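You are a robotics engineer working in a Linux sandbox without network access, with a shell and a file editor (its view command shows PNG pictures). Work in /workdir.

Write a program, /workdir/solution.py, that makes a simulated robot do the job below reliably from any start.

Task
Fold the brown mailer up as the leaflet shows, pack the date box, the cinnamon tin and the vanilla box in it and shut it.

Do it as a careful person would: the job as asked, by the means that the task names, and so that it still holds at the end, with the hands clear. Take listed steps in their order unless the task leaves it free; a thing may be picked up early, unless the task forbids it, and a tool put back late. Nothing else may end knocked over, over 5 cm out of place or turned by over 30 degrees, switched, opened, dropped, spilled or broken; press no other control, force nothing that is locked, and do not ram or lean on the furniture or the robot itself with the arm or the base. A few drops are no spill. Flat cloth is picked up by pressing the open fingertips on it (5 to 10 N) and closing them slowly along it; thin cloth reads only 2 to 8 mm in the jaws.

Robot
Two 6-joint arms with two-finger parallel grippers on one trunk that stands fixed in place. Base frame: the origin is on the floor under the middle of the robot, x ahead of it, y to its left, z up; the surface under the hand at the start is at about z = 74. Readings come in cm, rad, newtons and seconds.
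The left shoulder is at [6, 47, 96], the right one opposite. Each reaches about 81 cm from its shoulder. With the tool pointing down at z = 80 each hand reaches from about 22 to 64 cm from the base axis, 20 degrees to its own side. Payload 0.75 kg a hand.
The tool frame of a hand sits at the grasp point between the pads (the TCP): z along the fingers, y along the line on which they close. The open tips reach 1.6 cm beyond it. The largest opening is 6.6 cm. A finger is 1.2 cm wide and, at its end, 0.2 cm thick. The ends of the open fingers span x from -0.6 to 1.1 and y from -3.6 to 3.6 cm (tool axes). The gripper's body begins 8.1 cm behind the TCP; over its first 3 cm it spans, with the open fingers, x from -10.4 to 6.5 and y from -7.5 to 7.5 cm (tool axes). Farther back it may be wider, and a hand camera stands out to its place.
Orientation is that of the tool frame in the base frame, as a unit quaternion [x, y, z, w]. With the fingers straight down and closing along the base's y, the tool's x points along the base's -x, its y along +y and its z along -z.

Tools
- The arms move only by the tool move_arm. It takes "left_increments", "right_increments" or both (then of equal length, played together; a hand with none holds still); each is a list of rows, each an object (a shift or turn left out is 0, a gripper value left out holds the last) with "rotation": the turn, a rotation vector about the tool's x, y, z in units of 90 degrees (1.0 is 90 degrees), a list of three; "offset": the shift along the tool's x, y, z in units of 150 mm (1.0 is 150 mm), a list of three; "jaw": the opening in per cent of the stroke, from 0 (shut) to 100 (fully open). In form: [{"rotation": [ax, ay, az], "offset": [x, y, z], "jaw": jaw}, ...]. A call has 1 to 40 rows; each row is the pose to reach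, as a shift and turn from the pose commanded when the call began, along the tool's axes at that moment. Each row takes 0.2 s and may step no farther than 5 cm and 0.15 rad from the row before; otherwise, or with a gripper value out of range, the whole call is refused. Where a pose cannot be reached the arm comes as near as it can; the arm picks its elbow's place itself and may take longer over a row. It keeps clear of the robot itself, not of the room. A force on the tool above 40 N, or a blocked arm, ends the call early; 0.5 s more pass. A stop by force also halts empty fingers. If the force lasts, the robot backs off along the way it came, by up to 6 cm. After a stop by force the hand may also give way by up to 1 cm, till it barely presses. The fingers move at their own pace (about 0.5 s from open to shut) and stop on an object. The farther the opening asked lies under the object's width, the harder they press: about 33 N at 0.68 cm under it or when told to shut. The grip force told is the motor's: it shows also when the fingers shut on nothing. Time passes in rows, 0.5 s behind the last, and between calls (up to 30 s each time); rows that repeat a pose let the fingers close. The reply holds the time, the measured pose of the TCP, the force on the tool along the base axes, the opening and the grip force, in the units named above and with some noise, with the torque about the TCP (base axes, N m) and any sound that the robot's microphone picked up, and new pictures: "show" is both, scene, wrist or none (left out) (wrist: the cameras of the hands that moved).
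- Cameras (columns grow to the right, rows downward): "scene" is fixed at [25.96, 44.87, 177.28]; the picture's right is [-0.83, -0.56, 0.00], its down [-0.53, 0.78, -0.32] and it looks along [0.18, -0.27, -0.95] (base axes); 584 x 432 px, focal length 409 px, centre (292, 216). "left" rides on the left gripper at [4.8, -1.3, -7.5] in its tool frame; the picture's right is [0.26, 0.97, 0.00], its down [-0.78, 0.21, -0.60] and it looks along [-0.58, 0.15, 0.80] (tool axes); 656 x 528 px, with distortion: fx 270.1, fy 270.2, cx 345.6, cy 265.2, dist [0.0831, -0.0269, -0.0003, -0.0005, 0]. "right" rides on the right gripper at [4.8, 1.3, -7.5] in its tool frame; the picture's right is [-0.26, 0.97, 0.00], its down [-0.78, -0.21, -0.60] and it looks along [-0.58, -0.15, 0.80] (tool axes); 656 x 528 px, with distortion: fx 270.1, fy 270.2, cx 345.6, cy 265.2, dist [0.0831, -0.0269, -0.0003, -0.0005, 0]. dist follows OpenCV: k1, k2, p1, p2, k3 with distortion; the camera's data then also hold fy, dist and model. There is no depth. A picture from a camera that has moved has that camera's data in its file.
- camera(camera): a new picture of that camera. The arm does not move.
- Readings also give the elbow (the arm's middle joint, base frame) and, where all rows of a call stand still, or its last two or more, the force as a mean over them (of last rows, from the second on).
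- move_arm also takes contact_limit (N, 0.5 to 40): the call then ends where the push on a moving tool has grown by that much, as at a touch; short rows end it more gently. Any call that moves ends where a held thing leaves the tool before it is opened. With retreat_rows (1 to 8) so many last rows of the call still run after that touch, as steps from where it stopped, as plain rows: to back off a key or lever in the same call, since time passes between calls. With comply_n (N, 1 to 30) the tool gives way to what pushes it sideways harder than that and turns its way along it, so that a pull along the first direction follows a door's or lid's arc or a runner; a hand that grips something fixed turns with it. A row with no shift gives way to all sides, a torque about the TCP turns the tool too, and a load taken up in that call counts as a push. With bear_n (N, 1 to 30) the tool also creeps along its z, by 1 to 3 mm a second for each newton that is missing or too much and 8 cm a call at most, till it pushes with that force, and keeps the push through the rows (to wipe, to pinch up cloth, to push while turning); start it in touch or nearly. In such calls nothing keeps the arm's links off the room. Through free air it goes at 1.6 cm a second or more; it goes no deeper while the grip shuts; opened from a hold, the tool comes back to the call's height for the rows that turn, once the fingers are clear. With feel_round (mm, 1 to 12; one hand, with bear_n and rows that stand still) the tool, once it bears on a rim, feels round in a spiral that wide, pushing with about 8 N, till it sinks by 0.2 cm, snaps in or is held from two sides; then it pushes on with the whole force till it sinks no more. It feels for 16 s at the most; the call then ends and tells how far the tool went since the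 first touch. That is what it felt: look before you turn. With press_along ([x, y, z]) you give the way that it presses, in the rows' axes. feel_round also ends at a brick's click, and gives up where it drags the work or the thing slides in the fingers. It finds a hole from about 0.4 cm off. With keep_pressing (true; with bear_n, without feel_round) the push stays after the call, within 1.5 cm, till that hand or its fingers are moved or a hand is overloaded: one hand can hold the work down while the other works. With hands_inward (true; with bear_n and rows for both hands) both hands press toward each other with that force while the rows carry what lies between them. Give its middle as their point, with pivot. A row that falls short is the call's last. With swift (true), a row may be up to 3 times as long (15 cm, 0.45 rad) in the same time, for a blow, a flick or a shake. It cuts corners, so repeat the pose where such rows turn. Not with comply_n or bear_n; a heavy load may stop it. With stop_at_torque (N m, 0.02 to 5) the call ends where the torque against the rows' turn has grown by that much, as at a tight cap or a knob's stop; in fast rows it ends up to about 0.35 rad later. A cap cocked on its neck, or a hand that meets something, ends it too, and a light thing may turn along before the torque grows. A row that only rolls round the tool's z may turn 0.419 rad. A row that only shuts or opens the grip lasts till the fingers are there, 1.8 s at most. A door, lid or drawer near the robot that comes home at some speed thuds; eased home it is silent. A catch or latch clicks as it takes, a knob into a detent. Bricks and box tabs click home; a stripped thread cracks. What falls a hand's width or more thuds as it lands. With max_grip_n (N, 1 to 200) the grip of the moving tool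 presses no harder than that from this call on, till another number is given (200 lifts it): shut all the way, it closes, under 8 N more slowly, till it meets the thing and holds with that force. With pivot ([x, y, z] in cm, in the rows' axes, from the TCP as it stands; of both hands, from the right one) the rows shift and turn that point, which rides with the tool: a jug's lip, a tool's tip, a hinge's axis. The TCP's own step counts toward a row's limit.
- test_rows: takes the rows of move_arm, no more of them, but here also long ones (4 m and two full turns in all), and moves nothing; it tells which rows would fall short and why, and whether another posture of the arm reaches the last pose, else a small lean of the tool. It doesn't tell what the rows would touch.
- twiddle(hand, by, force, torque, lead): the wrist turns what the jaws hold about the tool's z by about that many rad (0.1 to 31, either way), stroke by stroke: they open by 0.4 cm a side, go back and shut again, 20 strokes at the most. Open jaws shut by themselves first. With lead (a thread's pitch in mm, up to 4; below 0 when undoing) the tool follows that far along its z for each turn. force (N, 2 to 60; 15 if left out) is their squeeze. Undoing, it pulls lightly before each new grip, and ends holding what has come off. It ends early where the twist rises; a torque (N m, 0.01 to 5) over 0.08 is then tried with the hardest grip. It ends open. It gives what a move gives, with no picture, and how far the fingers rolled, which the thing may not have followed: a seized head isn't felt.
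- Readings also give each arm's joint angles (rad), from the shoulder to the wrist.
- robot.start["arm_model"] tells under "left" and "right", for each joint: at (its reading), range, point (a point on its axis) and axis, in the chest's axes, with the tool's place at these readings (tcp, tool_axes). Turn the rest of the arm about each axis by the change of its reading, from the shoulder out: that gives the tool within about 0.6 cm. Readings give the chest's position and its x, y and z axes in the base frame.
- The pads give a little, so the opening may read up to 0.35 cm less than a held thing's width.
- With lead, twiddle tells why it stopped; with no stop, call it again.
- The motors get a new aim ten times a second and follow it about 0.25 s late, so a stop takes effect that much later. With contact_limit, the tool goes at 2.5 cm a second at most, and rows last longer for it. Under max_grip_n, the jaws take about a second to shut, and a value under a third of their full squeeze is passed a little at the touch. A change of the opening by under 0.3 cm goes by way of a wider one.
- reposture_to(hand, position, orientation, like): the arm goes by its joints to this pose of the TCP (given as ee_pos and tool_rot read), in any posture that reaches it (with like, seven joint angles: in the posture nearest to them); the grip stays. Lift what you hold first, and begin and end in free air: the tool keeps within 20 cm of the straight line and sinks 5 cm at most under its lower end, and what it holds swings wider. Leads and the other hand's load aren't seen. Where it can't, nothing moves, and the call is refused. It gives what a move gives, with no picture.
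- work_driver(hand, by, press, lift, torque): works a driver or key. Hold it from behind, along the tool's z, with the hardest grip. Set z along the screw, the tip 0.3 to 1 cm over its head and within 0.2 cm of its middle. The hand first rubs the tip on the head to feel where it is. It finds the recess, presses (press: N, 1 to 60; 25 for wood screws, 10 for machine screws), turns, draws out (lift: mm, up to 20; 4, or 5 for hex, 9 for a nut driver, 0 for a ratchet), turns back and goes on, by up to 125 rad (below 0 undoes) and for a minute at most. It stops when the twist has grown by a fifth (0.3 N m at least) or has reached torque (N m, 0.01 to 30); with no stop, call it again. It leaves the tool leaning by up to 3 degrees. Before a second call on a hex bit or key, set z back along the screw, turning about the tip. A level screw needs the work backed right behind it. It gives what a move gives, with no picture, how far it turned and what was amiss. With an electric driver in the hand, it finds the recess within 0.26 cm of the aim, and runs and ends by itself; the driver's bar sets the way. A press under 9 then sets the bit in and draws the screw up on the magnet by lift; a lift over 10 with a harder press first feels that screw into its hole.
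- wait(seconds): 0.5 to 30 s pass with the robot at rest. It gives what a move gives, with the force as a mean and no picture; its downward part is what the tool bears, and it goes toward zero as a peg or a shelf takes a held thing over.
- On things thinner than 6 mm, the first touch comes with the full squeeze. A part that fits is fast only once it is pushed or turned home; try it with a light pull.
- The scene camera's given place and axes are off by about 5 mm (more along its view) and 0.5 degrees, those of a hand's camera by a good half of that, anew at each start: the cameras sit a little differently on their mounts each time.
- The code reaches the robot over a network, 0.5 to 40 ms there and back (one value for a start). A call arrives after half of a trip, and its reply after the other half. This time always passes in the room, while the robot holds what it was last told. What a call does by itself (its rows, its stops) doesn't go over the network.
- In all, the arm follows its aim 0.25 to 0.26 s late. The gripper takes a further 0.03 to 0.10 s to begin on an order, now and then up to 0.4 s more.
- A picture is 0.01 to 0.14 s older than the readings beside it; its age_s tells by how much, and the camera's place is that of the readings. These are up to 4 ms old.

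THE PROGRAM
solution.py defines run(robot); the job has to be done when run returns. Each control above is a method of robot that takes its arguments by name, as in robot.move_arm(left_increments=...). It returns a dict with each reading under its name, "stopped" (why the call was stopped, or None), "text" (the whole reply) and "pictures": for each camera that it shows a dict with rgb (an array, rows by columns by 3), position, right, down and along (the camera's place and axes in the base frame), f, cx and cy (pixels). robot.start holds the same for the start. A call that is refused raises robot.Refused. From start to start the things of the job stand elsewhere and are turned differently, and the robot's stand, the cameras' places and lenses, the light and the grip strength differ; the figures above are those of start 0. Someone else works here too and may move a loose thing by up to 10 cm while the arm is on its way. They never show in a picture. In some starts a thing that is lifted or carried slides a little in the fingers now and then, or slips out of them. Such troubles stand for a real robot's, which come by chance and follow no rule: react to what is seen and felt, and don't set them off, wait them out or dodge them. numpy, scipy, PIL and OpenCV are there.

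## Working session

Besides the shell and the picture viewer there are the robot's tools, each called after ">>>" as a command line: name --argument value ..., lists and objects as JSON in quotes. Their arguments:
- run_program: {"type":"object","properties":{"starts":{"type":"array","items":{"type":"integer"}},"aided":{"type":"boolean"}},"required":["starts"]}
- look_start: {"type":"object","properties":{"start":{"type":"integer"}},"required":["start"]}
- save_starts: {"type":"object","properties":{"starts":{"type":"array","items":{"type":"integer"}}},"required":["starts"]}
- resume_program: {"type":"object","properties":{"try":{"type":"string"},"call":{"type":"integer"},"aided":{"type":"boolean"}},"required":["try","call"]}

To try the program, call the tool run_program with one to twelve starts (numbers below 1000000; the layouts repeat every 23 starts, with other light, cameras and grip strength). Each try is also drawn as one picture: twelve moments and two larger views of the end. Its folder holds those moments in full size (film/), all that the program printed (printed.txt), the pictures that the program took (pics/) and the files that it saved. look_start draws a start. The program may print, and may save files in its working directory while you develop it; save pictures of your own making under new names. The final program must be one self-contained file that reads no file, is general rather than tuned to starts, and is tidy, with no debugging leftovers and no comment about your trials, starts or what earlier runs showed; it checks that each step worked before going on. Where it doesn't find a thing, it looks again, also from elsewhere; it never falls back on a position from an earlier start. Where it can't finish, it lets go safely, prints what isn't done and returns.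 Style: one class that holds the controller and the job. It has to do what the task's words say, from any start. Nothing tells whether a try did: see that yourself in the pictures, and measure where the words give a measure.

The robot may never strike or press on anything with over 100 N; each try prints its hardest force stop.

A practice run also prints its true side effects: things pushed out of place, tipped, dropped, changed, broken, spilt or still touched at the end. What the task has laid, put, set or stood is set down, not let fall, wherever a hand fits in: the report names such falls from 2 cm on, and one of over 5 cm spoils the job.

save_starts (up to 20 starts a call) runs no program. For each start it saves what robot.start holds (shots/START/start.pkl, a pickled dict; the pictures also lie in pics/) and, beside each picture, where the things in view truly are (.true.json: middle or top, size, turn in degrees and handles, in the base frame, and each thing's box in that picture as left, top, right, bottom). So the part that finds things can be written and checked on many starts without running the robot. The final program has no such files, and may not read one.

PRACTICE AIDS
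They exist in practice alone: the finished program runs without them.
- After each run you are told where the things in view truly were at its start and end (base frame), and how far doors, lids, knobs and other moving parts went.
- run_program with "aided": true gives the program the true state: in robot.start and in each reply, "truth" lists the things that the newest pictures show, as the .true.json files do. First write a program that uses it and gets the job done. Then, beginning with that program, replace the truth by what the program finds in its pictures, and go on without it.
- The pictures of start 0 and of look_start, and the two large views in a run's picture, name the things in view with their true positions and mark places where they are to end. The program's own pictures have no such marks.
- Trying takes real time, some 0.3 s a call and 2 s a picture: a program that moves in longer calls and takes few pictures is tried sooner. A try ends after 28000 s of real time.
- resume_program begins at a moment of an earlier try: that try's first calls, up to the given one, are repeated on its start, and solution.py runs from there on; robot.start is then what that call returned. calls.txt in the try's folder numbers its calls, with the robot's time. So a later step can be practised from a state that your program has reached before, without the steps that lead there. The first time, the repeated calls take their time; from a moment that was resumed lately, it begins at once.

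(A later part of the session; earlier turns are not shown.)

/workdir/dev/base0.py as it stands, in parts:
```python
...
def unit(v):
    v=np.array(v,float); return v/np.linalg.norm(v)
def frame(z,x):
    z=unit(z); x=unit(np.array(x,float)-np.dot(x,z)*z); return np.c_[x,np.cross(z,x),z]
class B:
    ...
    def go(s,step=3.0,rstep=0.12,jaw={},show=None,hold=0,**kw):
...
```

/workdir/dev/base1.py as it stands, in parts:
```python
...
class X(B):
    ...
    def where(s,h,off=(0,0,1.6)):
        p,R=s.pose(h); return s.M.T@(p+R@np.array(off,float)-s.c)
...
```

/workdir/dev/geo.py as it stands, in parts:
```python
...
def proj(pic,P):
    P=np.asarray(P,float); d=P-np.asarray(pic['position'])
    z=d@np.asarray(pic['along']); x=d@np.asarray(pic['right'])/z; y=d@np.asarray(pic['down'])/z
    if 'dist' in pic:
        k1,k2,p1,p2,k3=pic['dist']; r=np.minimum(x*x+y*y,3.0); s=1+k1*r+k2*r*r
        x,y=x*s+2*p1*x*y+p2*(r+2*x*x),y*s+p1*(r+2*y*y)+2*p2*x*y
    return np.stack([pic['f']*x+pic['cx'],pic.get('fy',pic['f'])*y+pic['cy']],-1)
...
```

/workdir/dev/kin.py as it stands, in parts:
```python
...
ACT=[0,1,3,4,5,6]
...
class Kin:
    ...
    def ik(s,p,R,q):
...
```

View /workdir/dev/v.png

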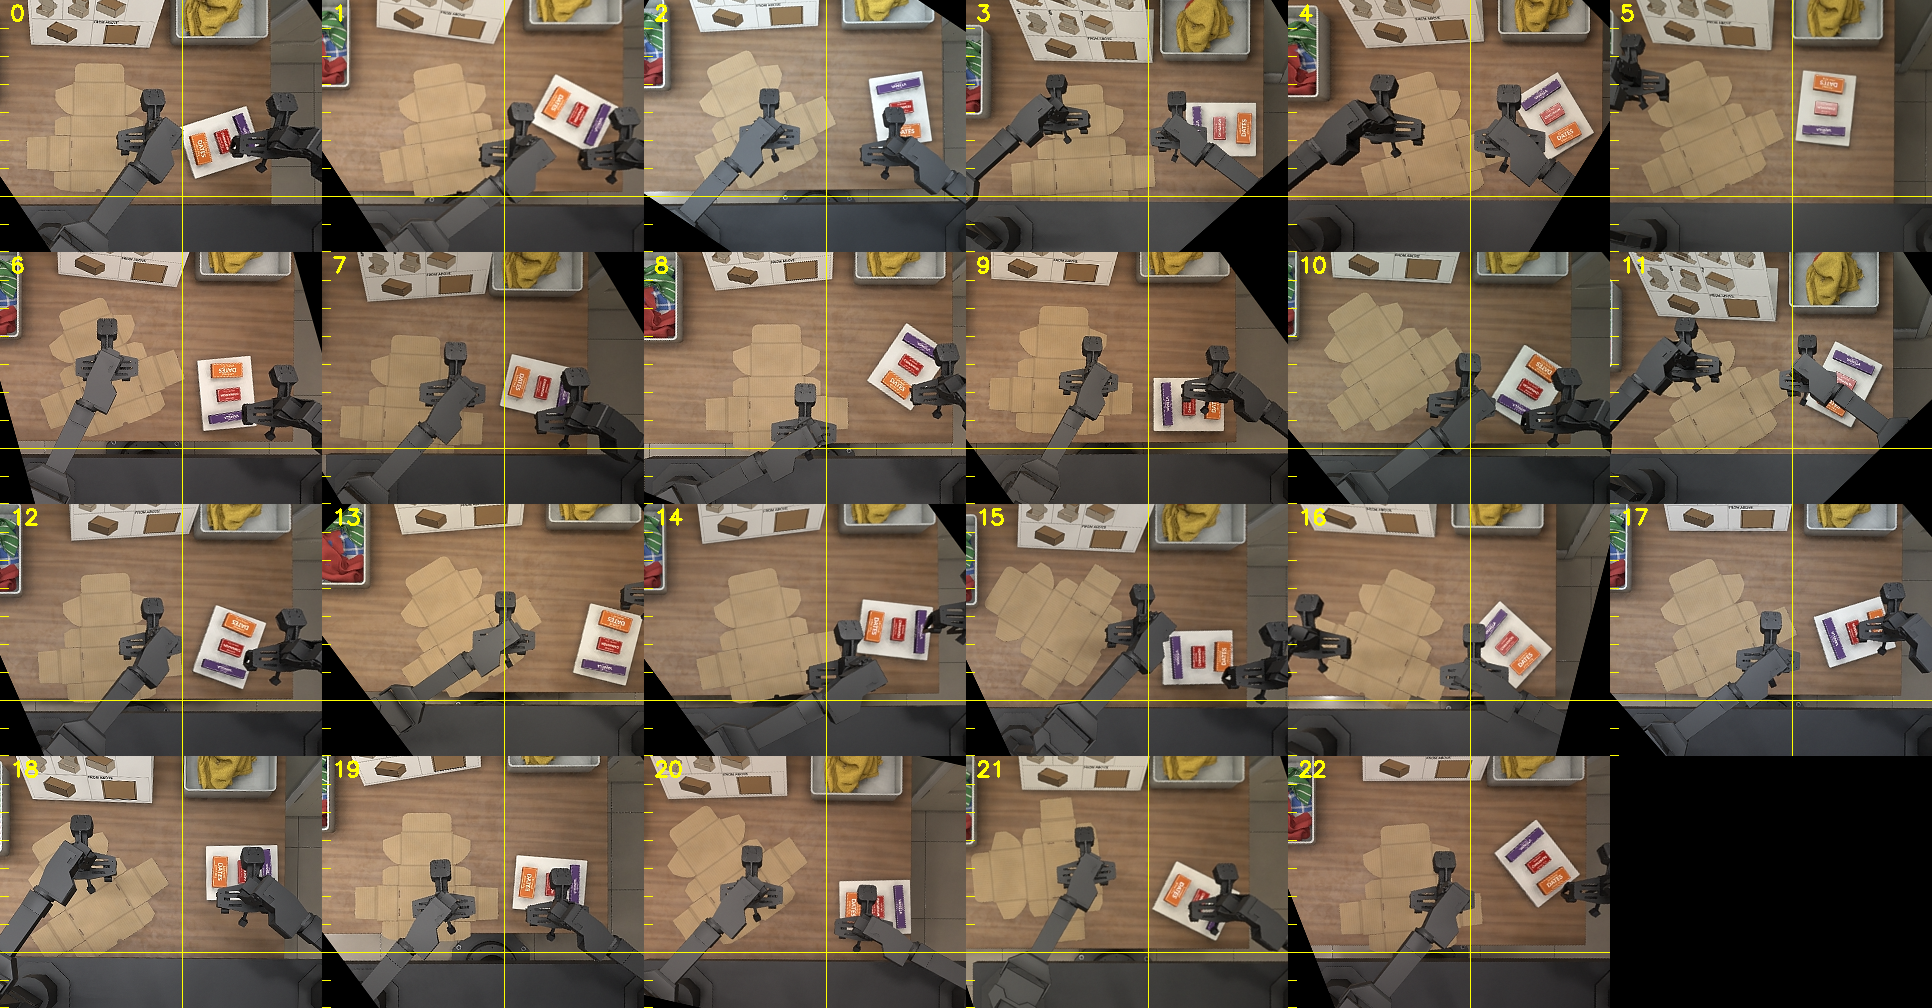

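```bash
cd /workdir && cat dev/base0.py > solution.py; cat >> solution.py <<'E'
def run(robot):
    b=B(robot); rng=np.random.default_rng(1); rec=[]
    m=[t for t in robot.start['truth'] if t['name']=='brown mailer'][0]; c=np.array(m['centre'])
    home={'left':np.array([30,50,100.]),'right':np.array([30,-40,100.])}
    D=frame([0,0,-1],[-1,0,0])
    for h in home:
        b.last=robot.reposture_to(hand=h,position=home[h].tolist(),orientation=Rot.from_matrix(D).as_quat().tolist()); b.cmd[h]=(home[h],D); print(b.last['text'][:60],b.last[h+'_ee_pos'])
    rec.append(('scene',None,robot.camera(camera='scene'),None))
    for h,sh in (('left',np.array([6,47,96.])),('right',np.array([6,-47,96.]))):
        n=0
        while n<36:
            p=c+[rng.uniform(-8,12),rng.uniform(-22,12),rng.uniform(7,20)]
            rad=unit((p-sh)*[1,1,0]); az=np.arctan2(rad[1],rad[0])+rng.uniform(-0.9,0.9); t=rng.uniform(-0.2,0.9)
            z=np.array([np.cos(az)*np.sin(t),np.sin(az)*np.sin(t),-np.cos(t)])
            R=frame(z,[-np.cos(az),-np.sin(az),-0.3])@Rot.from_rotvec([0,0,rng.uniform(-1.6,1.6)]).as_matrix()
            w=p-20*z
            if np.linalg.norm(w-sh)>57 or w[0]<24: continue
            cam=p+R@[4.8,0,-7.5]; al=R@[-0.58,0,0.8]; good=al[2]<-0.45 and np.linalg.norm((cam+al*(74-cam[2])/al[2]-c-[5,0,0])[:2])<17
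            if n%3==0 and not good: continue
            prev=b.cmd[h]; b.go(**{h:(p,R)},show='wrist' if n%3==0 else None,hold=2); rec.append((h,b.cmd[h],b.last,prev)); n+=1
        b.go(**{h:(home[h],D)})
    pickle.dump(rec,open('rec.pkl','wb'))
E
```

```text
(no output)
```

>>> run_program --starts '[13,27]' --aided true

```text
start 13: the program ran to its end; ended at 228 s after 77 calls; force stops 2, the hardest at 44 N; side effects: none; picture: runs/010_start13/film.png
truly, at the start (base frame, cm): brown mailer middle [38.0, 10.7, 74.1], turned -59.0 degrees; date box middle [46.3, -38.8, 76.4], turned 73.0 degrees; brown mailer inside top [38.4, 10.9, 74.3], turned -59.0 degrees; cinnamon tin middle [38.0, -36.8, 76.4], turned 76.0 degrees; vanilla box middle [30.5, -34.9, 76.4], turned 79.0 degrees; goods board middle [38.5, -36.9, 74.8], turned 76.0 degrees; brown mailer front wall middle [29.7, 5.6, 74.1], turned to 0.0 degrees (shut 90.0, open 0.0); brown mailer right front ear middle [36.4, -5.2, 74.1], turned to -0.0 degrees (shut 90.0, open 0.0); brown mailer right outer wall middle [45.3, -1.3, 74.1], turned to 0.0 degrees (shut 90.0, open 0.0); brown mailer right wall top middle [47.3, -4.7, 74.1], turned to 0.0 degrees (shut 90.0, open 0.0); brown mailer back wall middle [46.4, 15.8, 74.1], turned to -0.0 degrees (shut 90.0, open 0.0); brown mailer right back ear middle [52.9, 4.8, 74.1], turned to 0.0 degrees (shut 90.0, open 0.0); brown mailer right inner wall middle [49.4, -8.1, 74.1], turned to 0.0 degrees (shut 90.0, open 0.0); brown mailer left front ear middle [23.2, 16.6, 74.1], turned to -0.0 degrees (shut 90.0, open 0.0); brown mailer left outer wall middle [30.8, 22.7, 74.1], turned to 0.0 degrees (shut 90.0, open 0.0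); brown mailer left wall top middle [28.7, 26.1, 74.1], turned to 0.0 degrees (shut 90.0, open 0.0)
truly, at the end (base frame, cm): brown mailer middle [42.3, 12.1, 74.2], turned -62.0 degrees; date box middle [46.3, -38.8, 76.4], turned 73.0 degrees; brown mailer inside top [42.7, 12.3, 74.3], turned -62.0 degrees; cinnamon tin middle [38.0, -36.8, 76.4], turned 76.0 degrees; vanilla box middle [30.5, -34.9, 76.4], turned 79.0 degrees; brown mailer back wall middle [51.0, 16.6, 74.2], turned to -0.0 degrees (shut 90.0, open 0.0); brown mailer lid middle [59.6, 21.1, 74.1], turned to 0.0 degrees (shut 90.0, open 0.0); brown mailer left lid wing middle [54.1, 31.7, 74.2], turned to 0.7 degrees (shut 90.0, open 0.0); brown mailer right lid wing middle [65.1, 10.5, 74.2], turned to 0.4 degrees (shut 90.0, open 0.0); brown mailer left back ear middle [45.0, 27.9, 74.2], turned to 0.8 degrees (shut 90.0, open 0.0); brown mailer right back ear middle [56.8, 5.2, 74.2], turned to 0.5 degrees (shut 90.0, open 0.0); brown mailer tuck flap middle [67.8, 25.4, 74.2], turned to 0.0 degrees (shut 90.0, open 0.0); brown mailer left outer wall middle [35.9, 24.5, 74.2], turned to 0.0 degrees (shut 90.0, open 0.0); brown mailer right outer wall middle [48.8, -0.3, 74.2], turned to 0.0 degrees (shut 90.0, open 0.0); brown mailer left wall top middle [34.0, 28.0, 74.2], turned to 0.0 degrees (shut 90.0, open 0.0); brown mailer right wall top middle [50.7, -3.9, 74.2], turned to 0.0 degrees (shut 90.0, open 0.0)
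truly, parts that move: brown mailer front wall turns from 90 (shut) to 0 (open) degrees: 0 at the start, 0 to 0 on the way, 0 at the end; brown mailer right front ear turns from 90 (shut) to 0 (open) degrees: -0 at the start, -0 to -0 on the way, 0 at the end; brown mailer right outer wall turns from 90 (shut) to 0 (open) degrees: 0 at the start, 0 to 0.1 on the way, 0 at the end; brown mailer right wall top turns from 90 (shut) to 0 (open) degrees: 0 at the start, 0 to 0 on the way, 0 at the end; brown mailer back wall turns from 90 (shut) to 0 (open) degrees: -0 at the start, -0 to -0 on the way, -0 at the end; brown mailer right back ear turns from 90 (shut) to 0 (open) degrees: 0 at the start, 0 to 0.5 on the way, 0.5 at the end; brown mailer right inner wall turns from 90 (shut) to 0 (open) degrees: 0 at the start, 0 to 0 on the way, 0 at the end; brown mailer left front ear turns from 90 (shut) to 0 (open) degrees: -0 at the start, -0 to -0 on the way, 0 at the end
clock: 2.4
left_ee_pos: [30.03, 49.92, 99.65]
left_tool_rot: [30.03, 49.92, 99.65]
clock: 3.8
left_ee_pos: [29.99, 49.93, 99.64]
left_tool_rot: [30.08, -40.17, 99.54]
27 left err [-2.2   9.04 -5.32] F [-0.6, 0.7, 4.4] w 6.57 stopped in row 11 (left hand): the force on the tool passed its limit at 44 N (the readings are from after the stop); the commanded pose is now the measured one
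32 left err [17.91 13.28 -9.21] F [5.9, -1.7, 3.4] w 6.59 stopped in row 5 (left hand): the force on the tool passed its limit at 40 N (the readings are from after the stop); the commanded pose is now the measured one

start 27: the program ran to its end; ended at 243 s after 77 calls; force stops 0; side effects: none; picture: runs/010_start27/film.png
truly, at the start (base frame, cm): brown mailer middle [30.7, 14.4, 74.1], turned -74.0 degrees; date box middle [40.5, -32.4, 76.4], turned -62.0 degrees; brown mailer inside top [31.1, 14.5, 74.3], turned -74.0 degrees; cinnamon tin middle [47.8, -28.0, 76.4], turned -59.0 degrees; vanilla box middle [54.3, -24.0, 76.4], turned -56.0 degrees; brown mailer front wall middle [21.3, 11.8, 74.1], turned to 0.0 degrees (shut 90.0, open 0.0); brown mailer right front ear middle [24.9, -0.5, 74.1], turned to -0.0 degrees (shut 90.0, open 0.0); brown mailer right outer wall middle [34.5, 0.9, 74.1], turned to 0.0 degrees (shut 90.0, open 0.0); brown mailer right wall top middle [35.6, -2.9, 74.1], turned to 0.0 degrees (shut 90.0, open 0.0); goods board middle [47.3, -28.2, 74.8], turned -59.0 degrees; brown mailer back wall middle [40.2, 17.1, 74.1], turned to -0.0 degrees (shut 90.0, open 0.0); brown mailer right back ear middle [43.5, 4.7, 74.1], turned to 0.0 degrees (shut 90.0, open 0.0); brown mailer right inner wall middle [36.6, -6.7, 74.1], turned to 0.0 degrees (shut 90.0, open 0.0); brown mailer left front ear middle [18.0, 24.1, 74.1], turned to -0.0 degrees (shut 90.0, open 0.0); brown mailer left outer wall middle [26.9, 27.9, 74.1], turned to 0.0 degrees (shut 90.0, open 0.0); brown mailer left back ear middle [36.6, 29.3, 74.1], turned to 0.0 degrees (shut 90.0, open 0.0)
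truly, at the end (base frame, cm): brown mailer middle [30.7, 14.4, 74.1], turned -74.0 degrees; date box middle [40.5, -32.4, 76.4], turned -62.0 degrees; brown mailer inside top [31.1, 14.5, 74.3], turned -74.0 degrees; cinnamon tin middle [47.8, -28.0, 76.4], turned -59.0 degrees; vanilla box middle [54.3, -24.0, 76.4], turned -56.0 degrees; brown mailer right front ear middle [24.9, -0.5, 74.1], turned to -0.0 degrees (shut 90.0, open 0.0); brown mailer front wall middle [21.3, 11.8, 74.1], turned to 0.0 degrees (shut 90.0, open 0.0); brown mailer right outer wall middle [34.5, 0.9, 74.1], turned to 0.0 degrees (shut 90.0, open 0.0); goods board middle [47.3, -28.2, 74.8], turned -59.0 degrees; brown mailer left front ear middle [18.0, 24.1, 74.1], turned to -0.0 degrees (shut 90.0, open 0.0); brown mailer right wall top middle [35.6, -2.9, 74.1], turned to 0.0 degrees (shut 90.0, open 0.0); brown mailer right inner wall middle [36.6, -6.7, 74.1], turned to 0.0 degrees (shut 90.0, open 0.0); brown mailer left outer wall middle [26.9, 27.9, 74.1], turned to 0.0 degrees (shut 90.0, open 0.0); brown mailer right back ear middle [43.5, 4.7, 74.1], turned to 0.0 degrees (shut 90.0, open 0.0); brown mailer back wall middle [40.2, 17.1, 74.1], turned to -0.0 degrees (shut 90.0, open 0.0); brown mailer left wall top middle [25.9, 31.7, 74.1], turned to 0.0 degrees (shut 90.0, open 0.0)
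truly, parts that move: brown mailer front wall turns from 90 (shut) to 0 (open) degrees: 0 at the start, 0 to 0 on the way, 0 at the end; brown mailer right front ear turns from 90 (shut) to 0 (open) degrees: -0 at the start, -0 to -0 on the way, -0 at the end; brown mailer right outer wall turns from 90 (shut) to 0 (open) degrees: 0 at the start, 0 to 0 on the way, 0 at the end; brown mailer right wall top turns from 90 (shut) to 0 (open) degrees: 0 at the start, 0 to 0 on the way, 0 at the end; brown mailer back wall turns from 90 (shut) to 0 (open) degrees: -0 at the start, -0 to -0 on the way, -0 at the end; brown mailer right back ear turns from 90 (shut) to 0 (open) degrees: 0 at the start, 0 to 0 on the way, 0 at the end; brown mailer right inner wall turns from 90 (shut) to 0 (open) degrees: 0 at the start, 0 to 0 on the way, 0 at the end; brown mailer left front ear turns from 90 (shut) to 0 (open) degrees: -0 at the start, -0 to -0 on the way, -0 at the end
clock: 2.1
left_ee_pos: [30.02, 49.85, 99.56]
left_tool_rot: [30.02, 49.85, 99.56]
clock: 3.6
left_ee_pos: [29.97, 49.88, 99.57]
left_tool_rot: [29.97, -39.85, 99.59]
```

```bash
cd /workdir && cat > dev/lag.py <<'E'
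import sys,pickle; sys.path.insert(0,'dev')
from kin import *
np.set_printoptions(precision=2,suppress=True,linewidth=200)
for run,st in (('010_start27',4),('010_start13',13)):
    S=pickle.load(open(f'shots/{st}/start.pkl','rb')); L=pickle.load(open(f'runs/{run}/rec.pkl','rb'))
    for h in ('left','right'):
        K=Kin(S,h); E=[];Dn=[];Q=[]
        for hh,cmd,r,prev in L:
            if hh!=h: continue
            q=np.array(r[h+'_joint angles'])[ACT]; qc=K.ik(*cmd,q)
            rv=Rot.from_matrix(cmd[1].T@prev[1]).as_rotvec()
            qp=K.ik(cmd[0]+0.1*(prev[0]-cmd[0]),cmd[1]@Rot.from_rotvec(0.1*rv).as_matrix(),qc)
            E.append(np.degrees(q-qc)); Dn.append(np.degrees(qc-qp)); Q.append(q)
        E=np.array(E);Dn=np.array(Dn);Q=np.array(Q)
        ok=np.abs(E).max(1)<2.5
        print(run,h,ok.sum(),np.where(~ok)[0][:3])
        for j in range(6):
            a=E[ok&(Dn[:,j]>0.3),j]; b=E[ok&(Dn[:,j]<-0.3),j]
            if len(a) and len(b): print('  j',j,'pos %.2f+-%.2f neg %.2f+-%.2f'%(a.mean(),a.std(),b.mean(),b.std()))
        if h=='left' and st==4:
            for k in range(0,36,3): print(E[k],np.sign(Dn[k]),Q[k],L[k+1][2][h+'_wrist_force'])
E
python3 dev/lag.py
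```

```text
010_start27 left 9 [ 9 10 11]
  j 0 pos -0.26+-0.36 neg 0.32+-0.18
  j 1 pos 0.46+-0.18 neg 1.43+-0.00
  j 2 pos -0.01+-0.00 neg 0.89+-0.12
  j 3 pos -0.28+-0.28 neg 0.15+-0.20
  j 4 pos -0.05+-0.14 neg -0.17+-0.00
  j 5 pos -0.33+-0.33 neg 0.21+-0.48
[-0.64  0.28  0.95  0.49 -0.17 -0.9 ] [ 1.  1. -1. -1. -1.  1.] [ 0.74  0.21  2.17 -0.16  0.69  1.23] [-2.4, 2.1, -0.1]
[ 0.22  0.48  0.87  0.03 -0.2   0.18] [-1.  1. -1.  1.  1. -1.] [ 0.7   0.5   1.48 -0.01  1.2  -1.9 ] [-1.2, 1.0, 0.6]
[ 0.44  0.73  0.69 -0.01  0.07 -0.03] [-1.  1. -1. -1.  1.  1.] [ 0.95  0.06  2.08 -0.01  1.01 -0.45] [-1.6, 1.6, -0.7]
[-11.1   -1.24  -3.07  32.22   1.46 118.88] [ 1. -1.  1. -1. -1. -1.] [ 0.69  0.58  1.45  0.56  1.03 -3.06] [-2.9, 1.5, 0.8]
[  0.12  21.47 -38.2   13.61  28.04 -67.69] [-1. -1.  1.  1. -1. -1.] [ 0.78  0.62  1.23  0.36  1.27 -3.06] [-0.6, 0.8, -1.2]
[ -8.49  17.17 -34.74  19.94  26.62 -85.61] [-1. -1.  1.  1. -1. -1.] [ 0.72  0.56  1.55  0.39  0.98 -1.57] [-1.1, 0.8, 0.3]
[ -6.85 -11.32  14.55  14.26  -3.87 -81.47] [ 1.  1. -1.  1.  1. -1.] [ 1.03  0.32  1.91  0.23  0.82 -0.47] [1.5, -3.0, 0.0]
[  9.93  26.01 -55.06   4.84  41.66 -46.77] [-1.  1. -1.  1.  1. -1.] [ 0.84  0.96  0.73  0.41  1.47 -0.52] [-5.0, 4.0, 0.5]
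[ -8.6   21.85 -38.83  -1.34  19.15  99.08] [ 1.  1. -1. -1. -1.  1.] [ 0.93  0.76  1.07 -0.04  1.28 -3.05] [-2.8, 4.1, 0.5]
[ 42.1   -1.94   5.27 -23.96   5.05 160.11] [-1.  1. -1. -1.  1.  1.] [ 1.27  0.15  1.89 -0.24  1.1   2.05] [-0.2, -3.1, -0.1]
[ 24.07   3.41  -4.5  -15.76  27.53 139.28] [-1. -1.  1. -1. -1.  1.] [ 1.13  0.37  1.8  -0.26  1.11  1.2 ] [-1.3, 1.4, -0.1]
[-12.99  20.15 -34.47  14.11   0.46  91.97] [ 1.  1. -1.  1.  1.  1.] [0.88 0.74 0.92 0.23 1.44 2.42] [-1.2, 2.3, 0.1]
010_start27 right 2 [2 3 4]
  j 0 pos -0.06+-0.00 neg 0.27+-0.00
  j 3 pos -0.06+-0.00 neg 0.03+-0.00
  j 5 pos 0.05+-0.00 neg -0.06+-0.00
010_start13 left 15 [15 16 17]
  j 0 pos -0.15+-0.11 neg 0.18+-0.10
  j 1 pos 0.47+-0.18 neg 1.56+-0.36
  j 2 pos -0.03+-0.29 neg 1.04+-0.50
  j 3 pos -0.51+-0.38 neg 0.19+-0.43
  j 4 pos -0.03+-0.31 neg 0.05+-0.34
  j 5 pos -0.27+-0.44 neg 0.54+-0.32
010_start13 right 11 [11 12 13]
  j 0 pos -0.31+-0.06 neg 0.31+-0.05
  j 1 pos 0.45+-0.10 neg 1.67+-0.11
  j 2 pos 0.38+-0.19 neg 1.37+-0.23
  j 3 pos 0.20+-0.15 neg 0.02+-0.28
  j 4 pos -0.27+-0.19 neg -0.07+-0.24
  j 5 pos -0.18+-0.25 neg 0.02+-0.39
```

```bash
cd /workdir
python3 - <<'E'
import sys,pickle; sys.path.insert(0,'dev')
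from geo import *
np.set_printoptions(precision=3,suppress=True,linewidth=200)
A=[];
for i in range(23):
    S=pickle.load(open(f'shots/{i}/start.pkl','rb'))
    m=[t for t in json.load(open(f'shots/{i}/pics/000_scene.true.json'))['things'] if t['name']=='brown mailer'][0]
    a=np.radians(m['yaw']); u=np.array([np.cos(a),np.sin(a),0]); v=np.array([-np.sin(a),np.cos(a),0])
    out=[]
    for c in ('scene','left'):
        pic=S['pictures'][c]; im=cv2.GaussianBlur(pic['rgb'].astype(np.float32),(0,0),0.8)
        def samp(U,V):
            q=proj(pic,np.array(m['centre'])+U[:,None]*u+V[:,None]*v).round().astype(int)
            ok=(q[:,0]>=0)&(q[:,0]<im.shape[1])&(q[:,1]>=0)&(q[:,1]<im.shape[0]); x=im[q[ok,1],q[ok,0]]
            x=x[(x[:,0]>1.3*x[:,2])&(x[:,0]>70)]; l=np.log(x+1); return np.c_[l[:,0]-l[:,1],l[:,1]-l[:,2],l[:,1]]
        r=np.random.default_rng(0)
        card=samp(r.uniform(-7,7,2000),r.uniform(-10,29,2000)); tab=samp(r.choice([-1,1],2000)*r.uniform(19,26,2000),r.uniform(9,30,2000))
        if len(card)>20 and len(tab)>20: out+= [np.median(card,0),np.median(tab,0)]; A.append(np.r_[card.std(0),tab.std(0)])
    if i%2==0: print(i,*out)
print(np.median(A,0))
ims=[]
L=pickle.load(open('runs/010_start27/rec.pkl','rb'))
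P=[r['pictures'][h] for h,c,r,p in L if h in r.get('pictures',{})]
for pic in [P[0],P[1],P[3],P[14]]:
    im=cv2.GaussianBlur(pic['rgb'].astype(np.float32),(0,0),0.7); l=np.log(im+4)
    f=(l[...,1]-l[...,2])*0.7-(l[...,0]-l[...,1])
    ims.append(np.vstack([cv2.resize(pic['rgb'][...,::-1],(480,386)),cv2.resize(cv2.applyColorMap(np.clip(128+f*600,0,255).astype(np.uint8),cv2.COLORMAP_JET),(480,386))]))
cv2.imwrite('dev/v.png',np.hstack(ims))
E
```

```text
0 [0.166 0.271 5.063] [0.225 0.232 4.806] [0.138 0.273 5.047] [0.22  0.266 4.662]
2 [0.096 0.195 5.217] [0.133 0.159 4.997] [0.134 0.239 5.099] [0.189 0.247 4.82 ]
4 [0.204 0.312 4.952] [0.252 0.273 4.755] [0.185 0.3   5.118] [0.239 0.274 4.884]
6 [0.197 0.277 5.03 ] [0.245 0.228 4.823] [0.161 0.254 5.04 ] [0.231 0.239 4.772]
8 [0.181 0.268 5.082] [0.221 0.239 4.837] [0.152 0.253 5.231] [0.211 0.266 4.965]
10 [0.116 0.277 4.991] [0.168 0.235 4.718] [0.186 0.283 5.095] [0.279 0.305 4.713]
12 [0.163 0.263 5.009] [0.221 0.227 4.777] [0.156 0.273 4.948] [0.217 0.252 4.727]
14 [0.165 0.267 5.013] [0.22  0.234 4.77 ] [0.171 0.282 5.037] [0.247 0.282 4.732]
16 [0.18  0.294 5.01 ] [0.235 0.256 4.787] [0.142 0.276 4.97 ] [0.239 0.295 4.651]
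18 [0.157 0.255 5.078] [0.212 0.216 4.846] [0.146 0.233 4.869] [0.211 0.213 4.664]
20 [0.205 0.298 5.008] [0.264 0.255 4.75 ] [0.163 0.29  4.965] [0.246 0.288 4.627]
22 [0.204 0.288 4.914] [0.267 0.253 4.683] [0.173 0.277 4.968] [0.243 0.255 4.755]
[0.006 0.011 0.062 0.017 0.023 0.098]
```

View /workdir/dev/v.png

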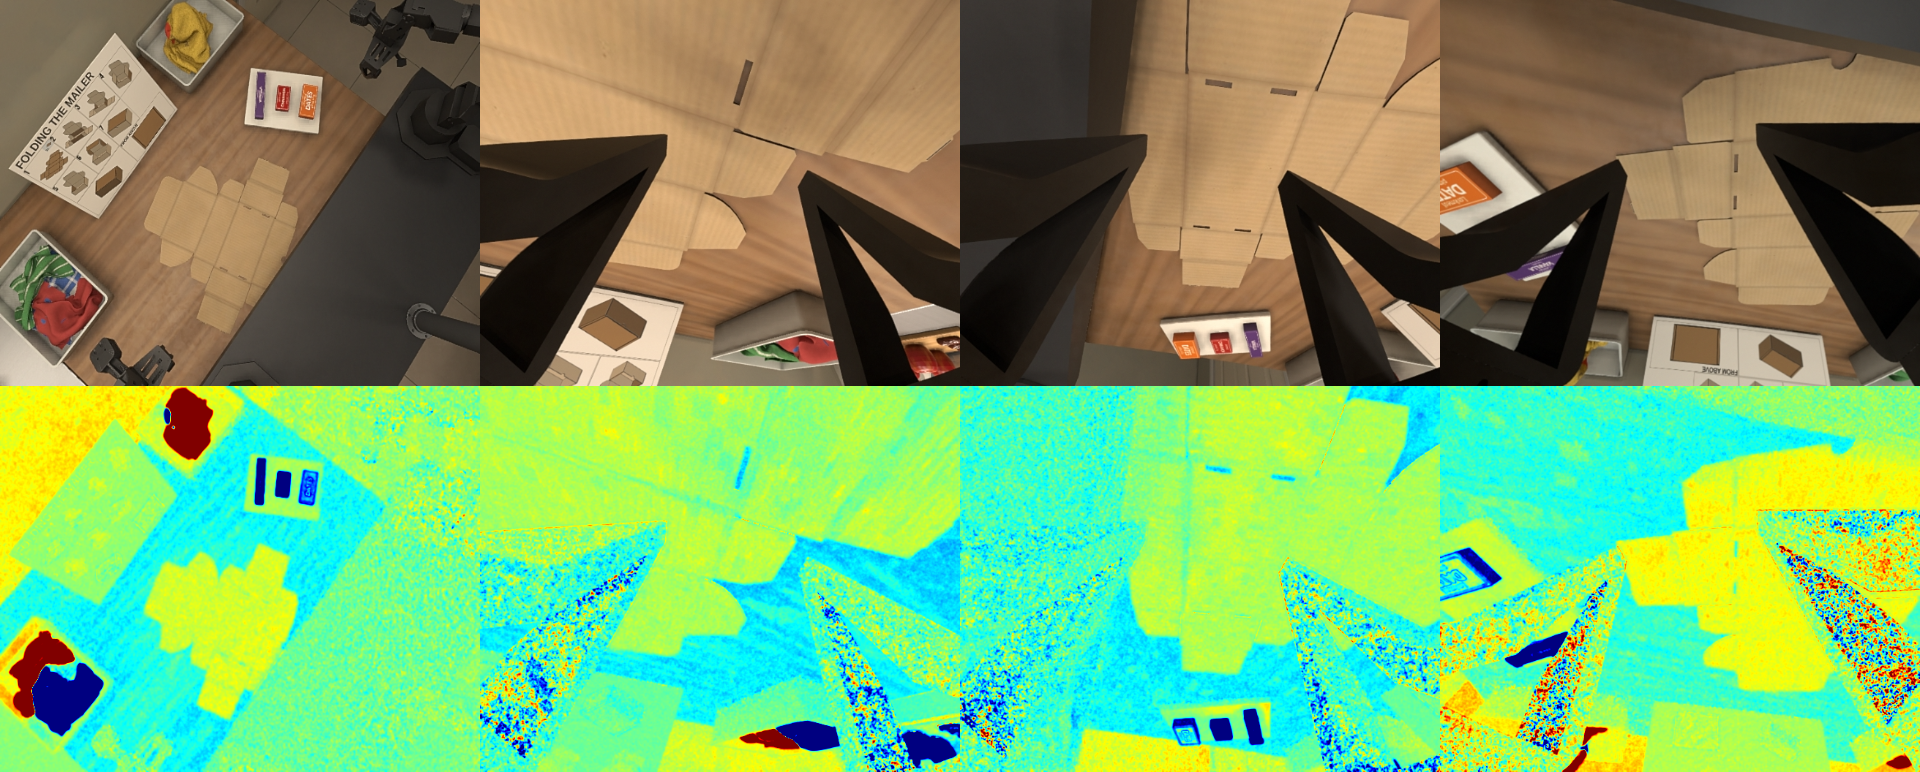

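```bash
cd /workdir && cat > dev/flatfit.py <<'E'
import numpy as np, cv2
from scipy.spatial.transform import Rotation as Rot
from scipy.optimize import least_squares
from scipy.ndimage import map_coordinates
from geo import proj
HALF=[(0,-13.45),(10,-13.45),(10.1,-13.3),(13.4,-13.15),(15.75,-11.7),(15.75,-6.65),(15.5,-6.45),(15.5,-6.15),(17.63,-6.15),(17.63,-5.85),(25.5,-5.55),(25.5,5.55),(17.63,5.85),(17.63,6.15),(15.5,6.15),(15.5,6.45),(15.75,6.65),(15.75,11.7),(13.4,13.15),(10,13.35),(9.3,13.6),(10.5,13.9),(12,14.8),(14,16.7),(15.65,18.9),(15.65,22.5),(9.3,24.8),(9.3,25.39),(8.8,25.39),(8.8,30.4),(8.3,31.65),(7,32.2),(0,32.2)]
def outline(step=0.5):
    P=np.array(HALF); P=np.vstack([P,P[-2::-1]*[-1,1]]); S=[];N=[]
    for a,b in zip(P[:-1],P[1:]):
        L=np.linalg.norm(b-a)
        if L<1: continue
        n=np.array([(b-a)[1],-(b-a)[0]])/L
        for t in np.arange(0.3,L-0.29,step): S.append(a+(b-a)*t/L); N.append(n)
    S=np.array(S);N=np.array(N); k=~((np.abs(S[:,0])<1.3)&(S[:,1]<0))
    return S[k],N[k],P
def feat(pic):
    im=cv2.GaussianBlur(pic['rgb'].astype(np.float32),(0,0),0.7); l=np.log(im+4)
    f=(l[...,1]-l[...,2])*0.7-(l[...,0]-l[...,1]); ok=(l[...,0]-l[...,2]>0.2)&(l[...,0]-l[...,2]<0.8)&(im[...,0]>55)&(np.abs(f)<0.2)
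    return f+0.12*l[...,1],ok
def moved(pic,x):
    Q=Rot.from_rotvec(x[3:]).as_matrix(); d=dict(pic); d['position']=pic['position']+x[:3]
    for k in ('right','down','along'): d[k]=Q@pic[k]
    return d
def search(F,ok,q,n,rng,w=3):
    t=np.arange(-rng-w,rng+w+1); X=q[:,None]+n[:,None]*t[None,:,None]
    v=map_coordinates(F,[X[...,1],X[...,0]],order=1); o=map_coordinates(ok.astype(np.float32),[X[...,1],X[...,0]],order=1,cval=0)>0.9
    k=np.r_[np.ones(w),0,-np.ones(w)]/w
    W=np.lib.stride_tricks.sliding_window_view(v,2*w+1,1); O=np.lib.stride_tricks.sliding_window_view(o,2*w+1,1)
    g=(W@k)*(O[...,0]&O[...,-1]); j=np.clip(g.argmax(1),1,g.shape[1]-2); i=np.arange(len(q))
    a,b,c=g[i,j-1],g[i,j],g[i,j+1]; d=np.clip(0.5*(a-c)/np.minimum(a-2*b+c,-1e-6),-1,1)
    return j-rng+d,b
def fit(pic,c,yaw,ranges=(30,20,12,6,4,3),prior=(1.0,0.06)):
    S,N,_=outline(); M=Rot.from_euler('z',yaw).as_matrix()
    P=np.c_[S,0*S[:,0]]@M.T+[c[0],c[1],74.27]; Nn=np.c_[N,0*S[:,0]]@M.T; T=np.cross([0,0,1],Nn)
    F,ok=feat(pic); x=np.zeros(6)
    for rg in ranges:
        d=moved(pic,x); q=proj(d,P); t=proj(d,P+0.1*T)-q; n=np.c_[t[:,1],-t[:,0]]; n/=np.linalg.norm(n,axis=1)[:,None]; n*=np.sign(((proj(d,P+0.1*Nn)-q)*n).sum(1))[:,None]
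        s,g=search(F,ok,q,n,rg); k=(g>0.04)&((P-d['position'])@d['along']>3)
        tgt=q+n*s[:,None]
        r=least_squares(lambda x:np.r_[((proj(moved(pic,x),P[k])-tgt[k])*n[k]).sum(1),x[:3]/prior[0],x[3:]/prior[1]],x,loss='cauchy',f_scale=max(rg/5,0.7)); x=r.x
    res=r.fun[:-6]
    return x,dict(P=P[k],S=S[k],N=N[k],tgt=tgt[k],n=n[k],res=res,cov=np.linalg.inv(r.jac.T@r.jac))
E
cat > dev/cal1.py <<'E'
import sys,pickle; sys.path.insert(0,'dev')
from flatfit import *; from geo import *; from kin import *
np.set_printoptions(precision=2,suppress=True,linewidth=200)
L=pickle.load(open('runs/010_start27/rec.pkl','rb')); c=[30.72,14.42]; yaw=np.radians(-74.4)
acc=0;cnt=0; out=[]
for h,cmd,r,p in L:
    if h not in r.get('pictures',{}): continue
    pic=r['pictures'][h]; x,I=fit(pic,c,yaw)
    good=(np.abs(I['res'])<1.5).sum()
    if h=='scene': print(h,x[:3],np.degrees(x[3:]),good); continue
    d=moved(pic,x); tip=np.array(r[h+'_ee_pos']); Q=Rot.from_rotvec(x[3:]).as_matrix(); dt=d['position']+Q@(tip-pic['position'])-tip
    print(h,'dtcp',dt,'rot',np.degrees(x[3:]),good,len(I['res']),'%.2f'%np.median(np.abs(I['res'])),np.sqrt(np.diag(I['cov']))[:3],np.array(r[h+'_joint angles'])[ACT])
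    out.append((h,r,x,I))
    if good>100:
        u=[np.cos(yaw),np.sin(yaw),0]; v=[-np.sin(yaw),np.cos(yaw),0]
        U,V=np.meshgrid(np.arange(-27,27,1/32),np.arange(33,-14.5,-1/32)); W=np.array([*c,74.27])+U[...,None]*u+V[...,None]*np.array(v)
        q=proj(d,W).astype(np.float32); F,ok=feat(pic); w=cv2.remap(cv2.erode(cv2.dilate(ok.astype(np.float32),np.ones((5,5))),np.ones((9,9))),q[...,0],q[...,1],1)*((W-d['position'])@d['along']>3)/np.linalg.norm(W-d['position'],axis=2)**6
        acc=acc+w[...,None]*cv2.remap(pic['rgb'].astype(np.float32),q[...,0],q[...,1],1); cnt=cnt+w
im=(acc/(cnt[...,None]+1e-20))[...,::-1].clip(0,255).astype(np.uint8).copy(); pickle.dump(out,open('dev/cal27.pkl','wb'))
cv2.imwrite('dev/blank_mean.png',im)
P=outline()[2]; cv2.polylines(im,[np.round(np.c_[(P[:,0]+27)*32,(33-P[:,1])*32]*8).astype(np.int32)],True,(255,0,0),1,cv2.LINE_AA,3)
cv2.imwrite('dev/v.png',im)
E
python3 dev/cal1.py
```

```text
scene [-0.08 -0.26 -0.26] [ 0.39  0.36 -0.01] 324
left dtcp [ 0.56 -0.09 -0.3 ] rot [ 0.54  0.76 -2.1 ] 102 109 0.33 [0.07 0.11 0.12] [ 0.74  0.21  2.17 -0.16  0.69  1.23]
left dtcp [-0.16  0.11 -0.46] rot [ 1.22  0.34 -1.82] 100 112 0.33 [0.09 0.11 0.03] [ 0.7   0.5   1.48 -0.01  1.2  -1.9 ]
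left dtcp [ 0.22 -0.33 -0.26] rot [ 1.34  0.41 -2.08] 140 149 0.41 [0.08 0.15 0.08] [ 0.95  0.06  2.08 -0.01  1.01 -0.45]
left dtcp [-0.75 -0.23 -0.47] rot [ 1.1  -0.5  -2.46] 96 110 0.51 [0.17 0.08 0.24] [ 0.69  0.58  1.45  0.56  1.03 -3.06]
left dtcp [-0.26  0.46 -0.41] rot [ 0.4  -0.1  -1.88] 88 93 0.27 [0.1  0.17 0.1 ] [ 0.78  0.62  1.23  0.36  1.27 -3.06]
left dtcp [-0.38 -0.32 -0.38] rot [ 0.85  0.26 -2.61] 88 97 0.28 [0.18 0.06 0.12] [ 0.72  0.56  1.55  0.39  0.98 -1.57]
left dtcp [ 0.14 -0.1   0.02] rot [ 0.62  1.12 -3.04] 96 99 0.44 [0.25 0.23 0.18] [ 1.03  0.32  1.91  0.23  0.82 -0.47]
left dtcp [-0.8  -0.42 -0.29] rot [ 1.21 -2.12 -1.65] 73 85 0.28 [0.28 0.16 0.12] [ 0.84  0.96  0.73  0.41  1.47 -0.52]
left dtcp [ 0.02  0.34 -0.18] rot [ 1.   -0.4  -1.61] 133 159 0.38 [0.08 0.04 0.04] [ 0.93  0.76  1.07 -0.04  1.28 -3.05]
left dtcp [ 0.73  0.35 -0.12] rot [ 0.57 -0.35 -2.07] 156 158 0.31 [0.12 0.19 0.07] [ 1.27  0.15  1.89 -0.24  1.1   2.05]
left dtcp [ 0.63  0.21 -0.18] rot [ 0.49 -0.09 -2.2 ] 149 154 0.20 [0.08 0.12 0.06] [ 1.13  0.37  1.8  -0.26  1.11  1.2 ]
left dtcp [ 0.02  0.3  -0.41] rot [ 0.92 -0.35 -1.86] 209 225 0.41 [0.06 0.05 0.04] [0.88 0.74 0.92 0.23 1.44 2.42]
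right dtcp [ 0.48  0.51 -0.04] rot [ 0.94 -1.3  -0.76] 149 159 0.35 [0.07 0.1  0.09] [ 1.17  0.61  1.13 -0.03  1.32  0.97]
right dtcp [ 0.42  0.62 -0.19] rot [ 0.9  -1.31 -0.73] 197 204 0.34 [0.05 0.07 0.08] [1.18 0.54 1.29 0.03 1.39 0.73]
right dtcp [0.32 0.59 0.05] rot [ 0.82 -0.79 -1.19] 193 196 0.26 [0.04 0.09 0.05] [1.18 0.64 1.24 0.38 0.86 0.55]
right dtcp [-0.28  0.74  0.09] rot [ 0.24 -0.71 -1.02] 195 213 0.29 [0.05 0.02 0.06] [ 0.93  0.51  1.59  0.47  0.93 -0.94]
right dtcp [ 0.09  0.86 -0.12] rot [ 0.77 -1.09 -0.75] 198 228 0.31 [0.03 0.03 0.03] [ 1.03  0.78  1.12  0.03  1.32 -0.12]
right dtcp [-0.11  0.93  0.2 ] rot [ 0.92 -0.81 -0.79] 161 173 0.32 [0.07 0.06 0.06] [ 0.96  0.47  1.46  0.07  0.91 -0.39]
right dtcp [-0.12  0.86 -0.02] rot [ 0.49 -1.09 -0.82] 236 254 0.39 [0.06 0.04 0.07] [ 0.93  0.67  1.06  0.02  1.51 -0.63]
right dtcp [0.87 0.12 0.28] rot [ 1.69  0.06 -0.76] 148 164 0.32 [0.14 0.14 0.1 ] [1.03 0.37 1.52 0.11 1.16 0.74]
right dtcp [-0.45  0.8   0.03] rot [ 0.97 -0.59 -0.56] 183 193 0.34 [0.05 0.06 0.04] [ 1.14  0.86  0.86 -0.16  1.28 -0.94]
right dtcp [-0.33  0.88  0.05] rot [ 0.9  -0.85 -0.77] 210 224 0.35 [0.07 0.04 0.05] [ 0.98  0.6   1.15 -0.01  1.19 -0.73]
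right dtcp [0.26 0.81 0.23] rot [ 0.93 -0.77 -0.79] 143 154 0.26 [0.1  0.1  0.06] [1.17 0.81 1.12 0.14 0.89 0.34]
right dtcp [ 0.4   0.59 -0.23] rot [ 0.67 -1.21 -0.83] 204 208 0.29 [0.07 0.05 0.1 ] [1.09 0.53 1.41 0.13 1.39 0.55]
```

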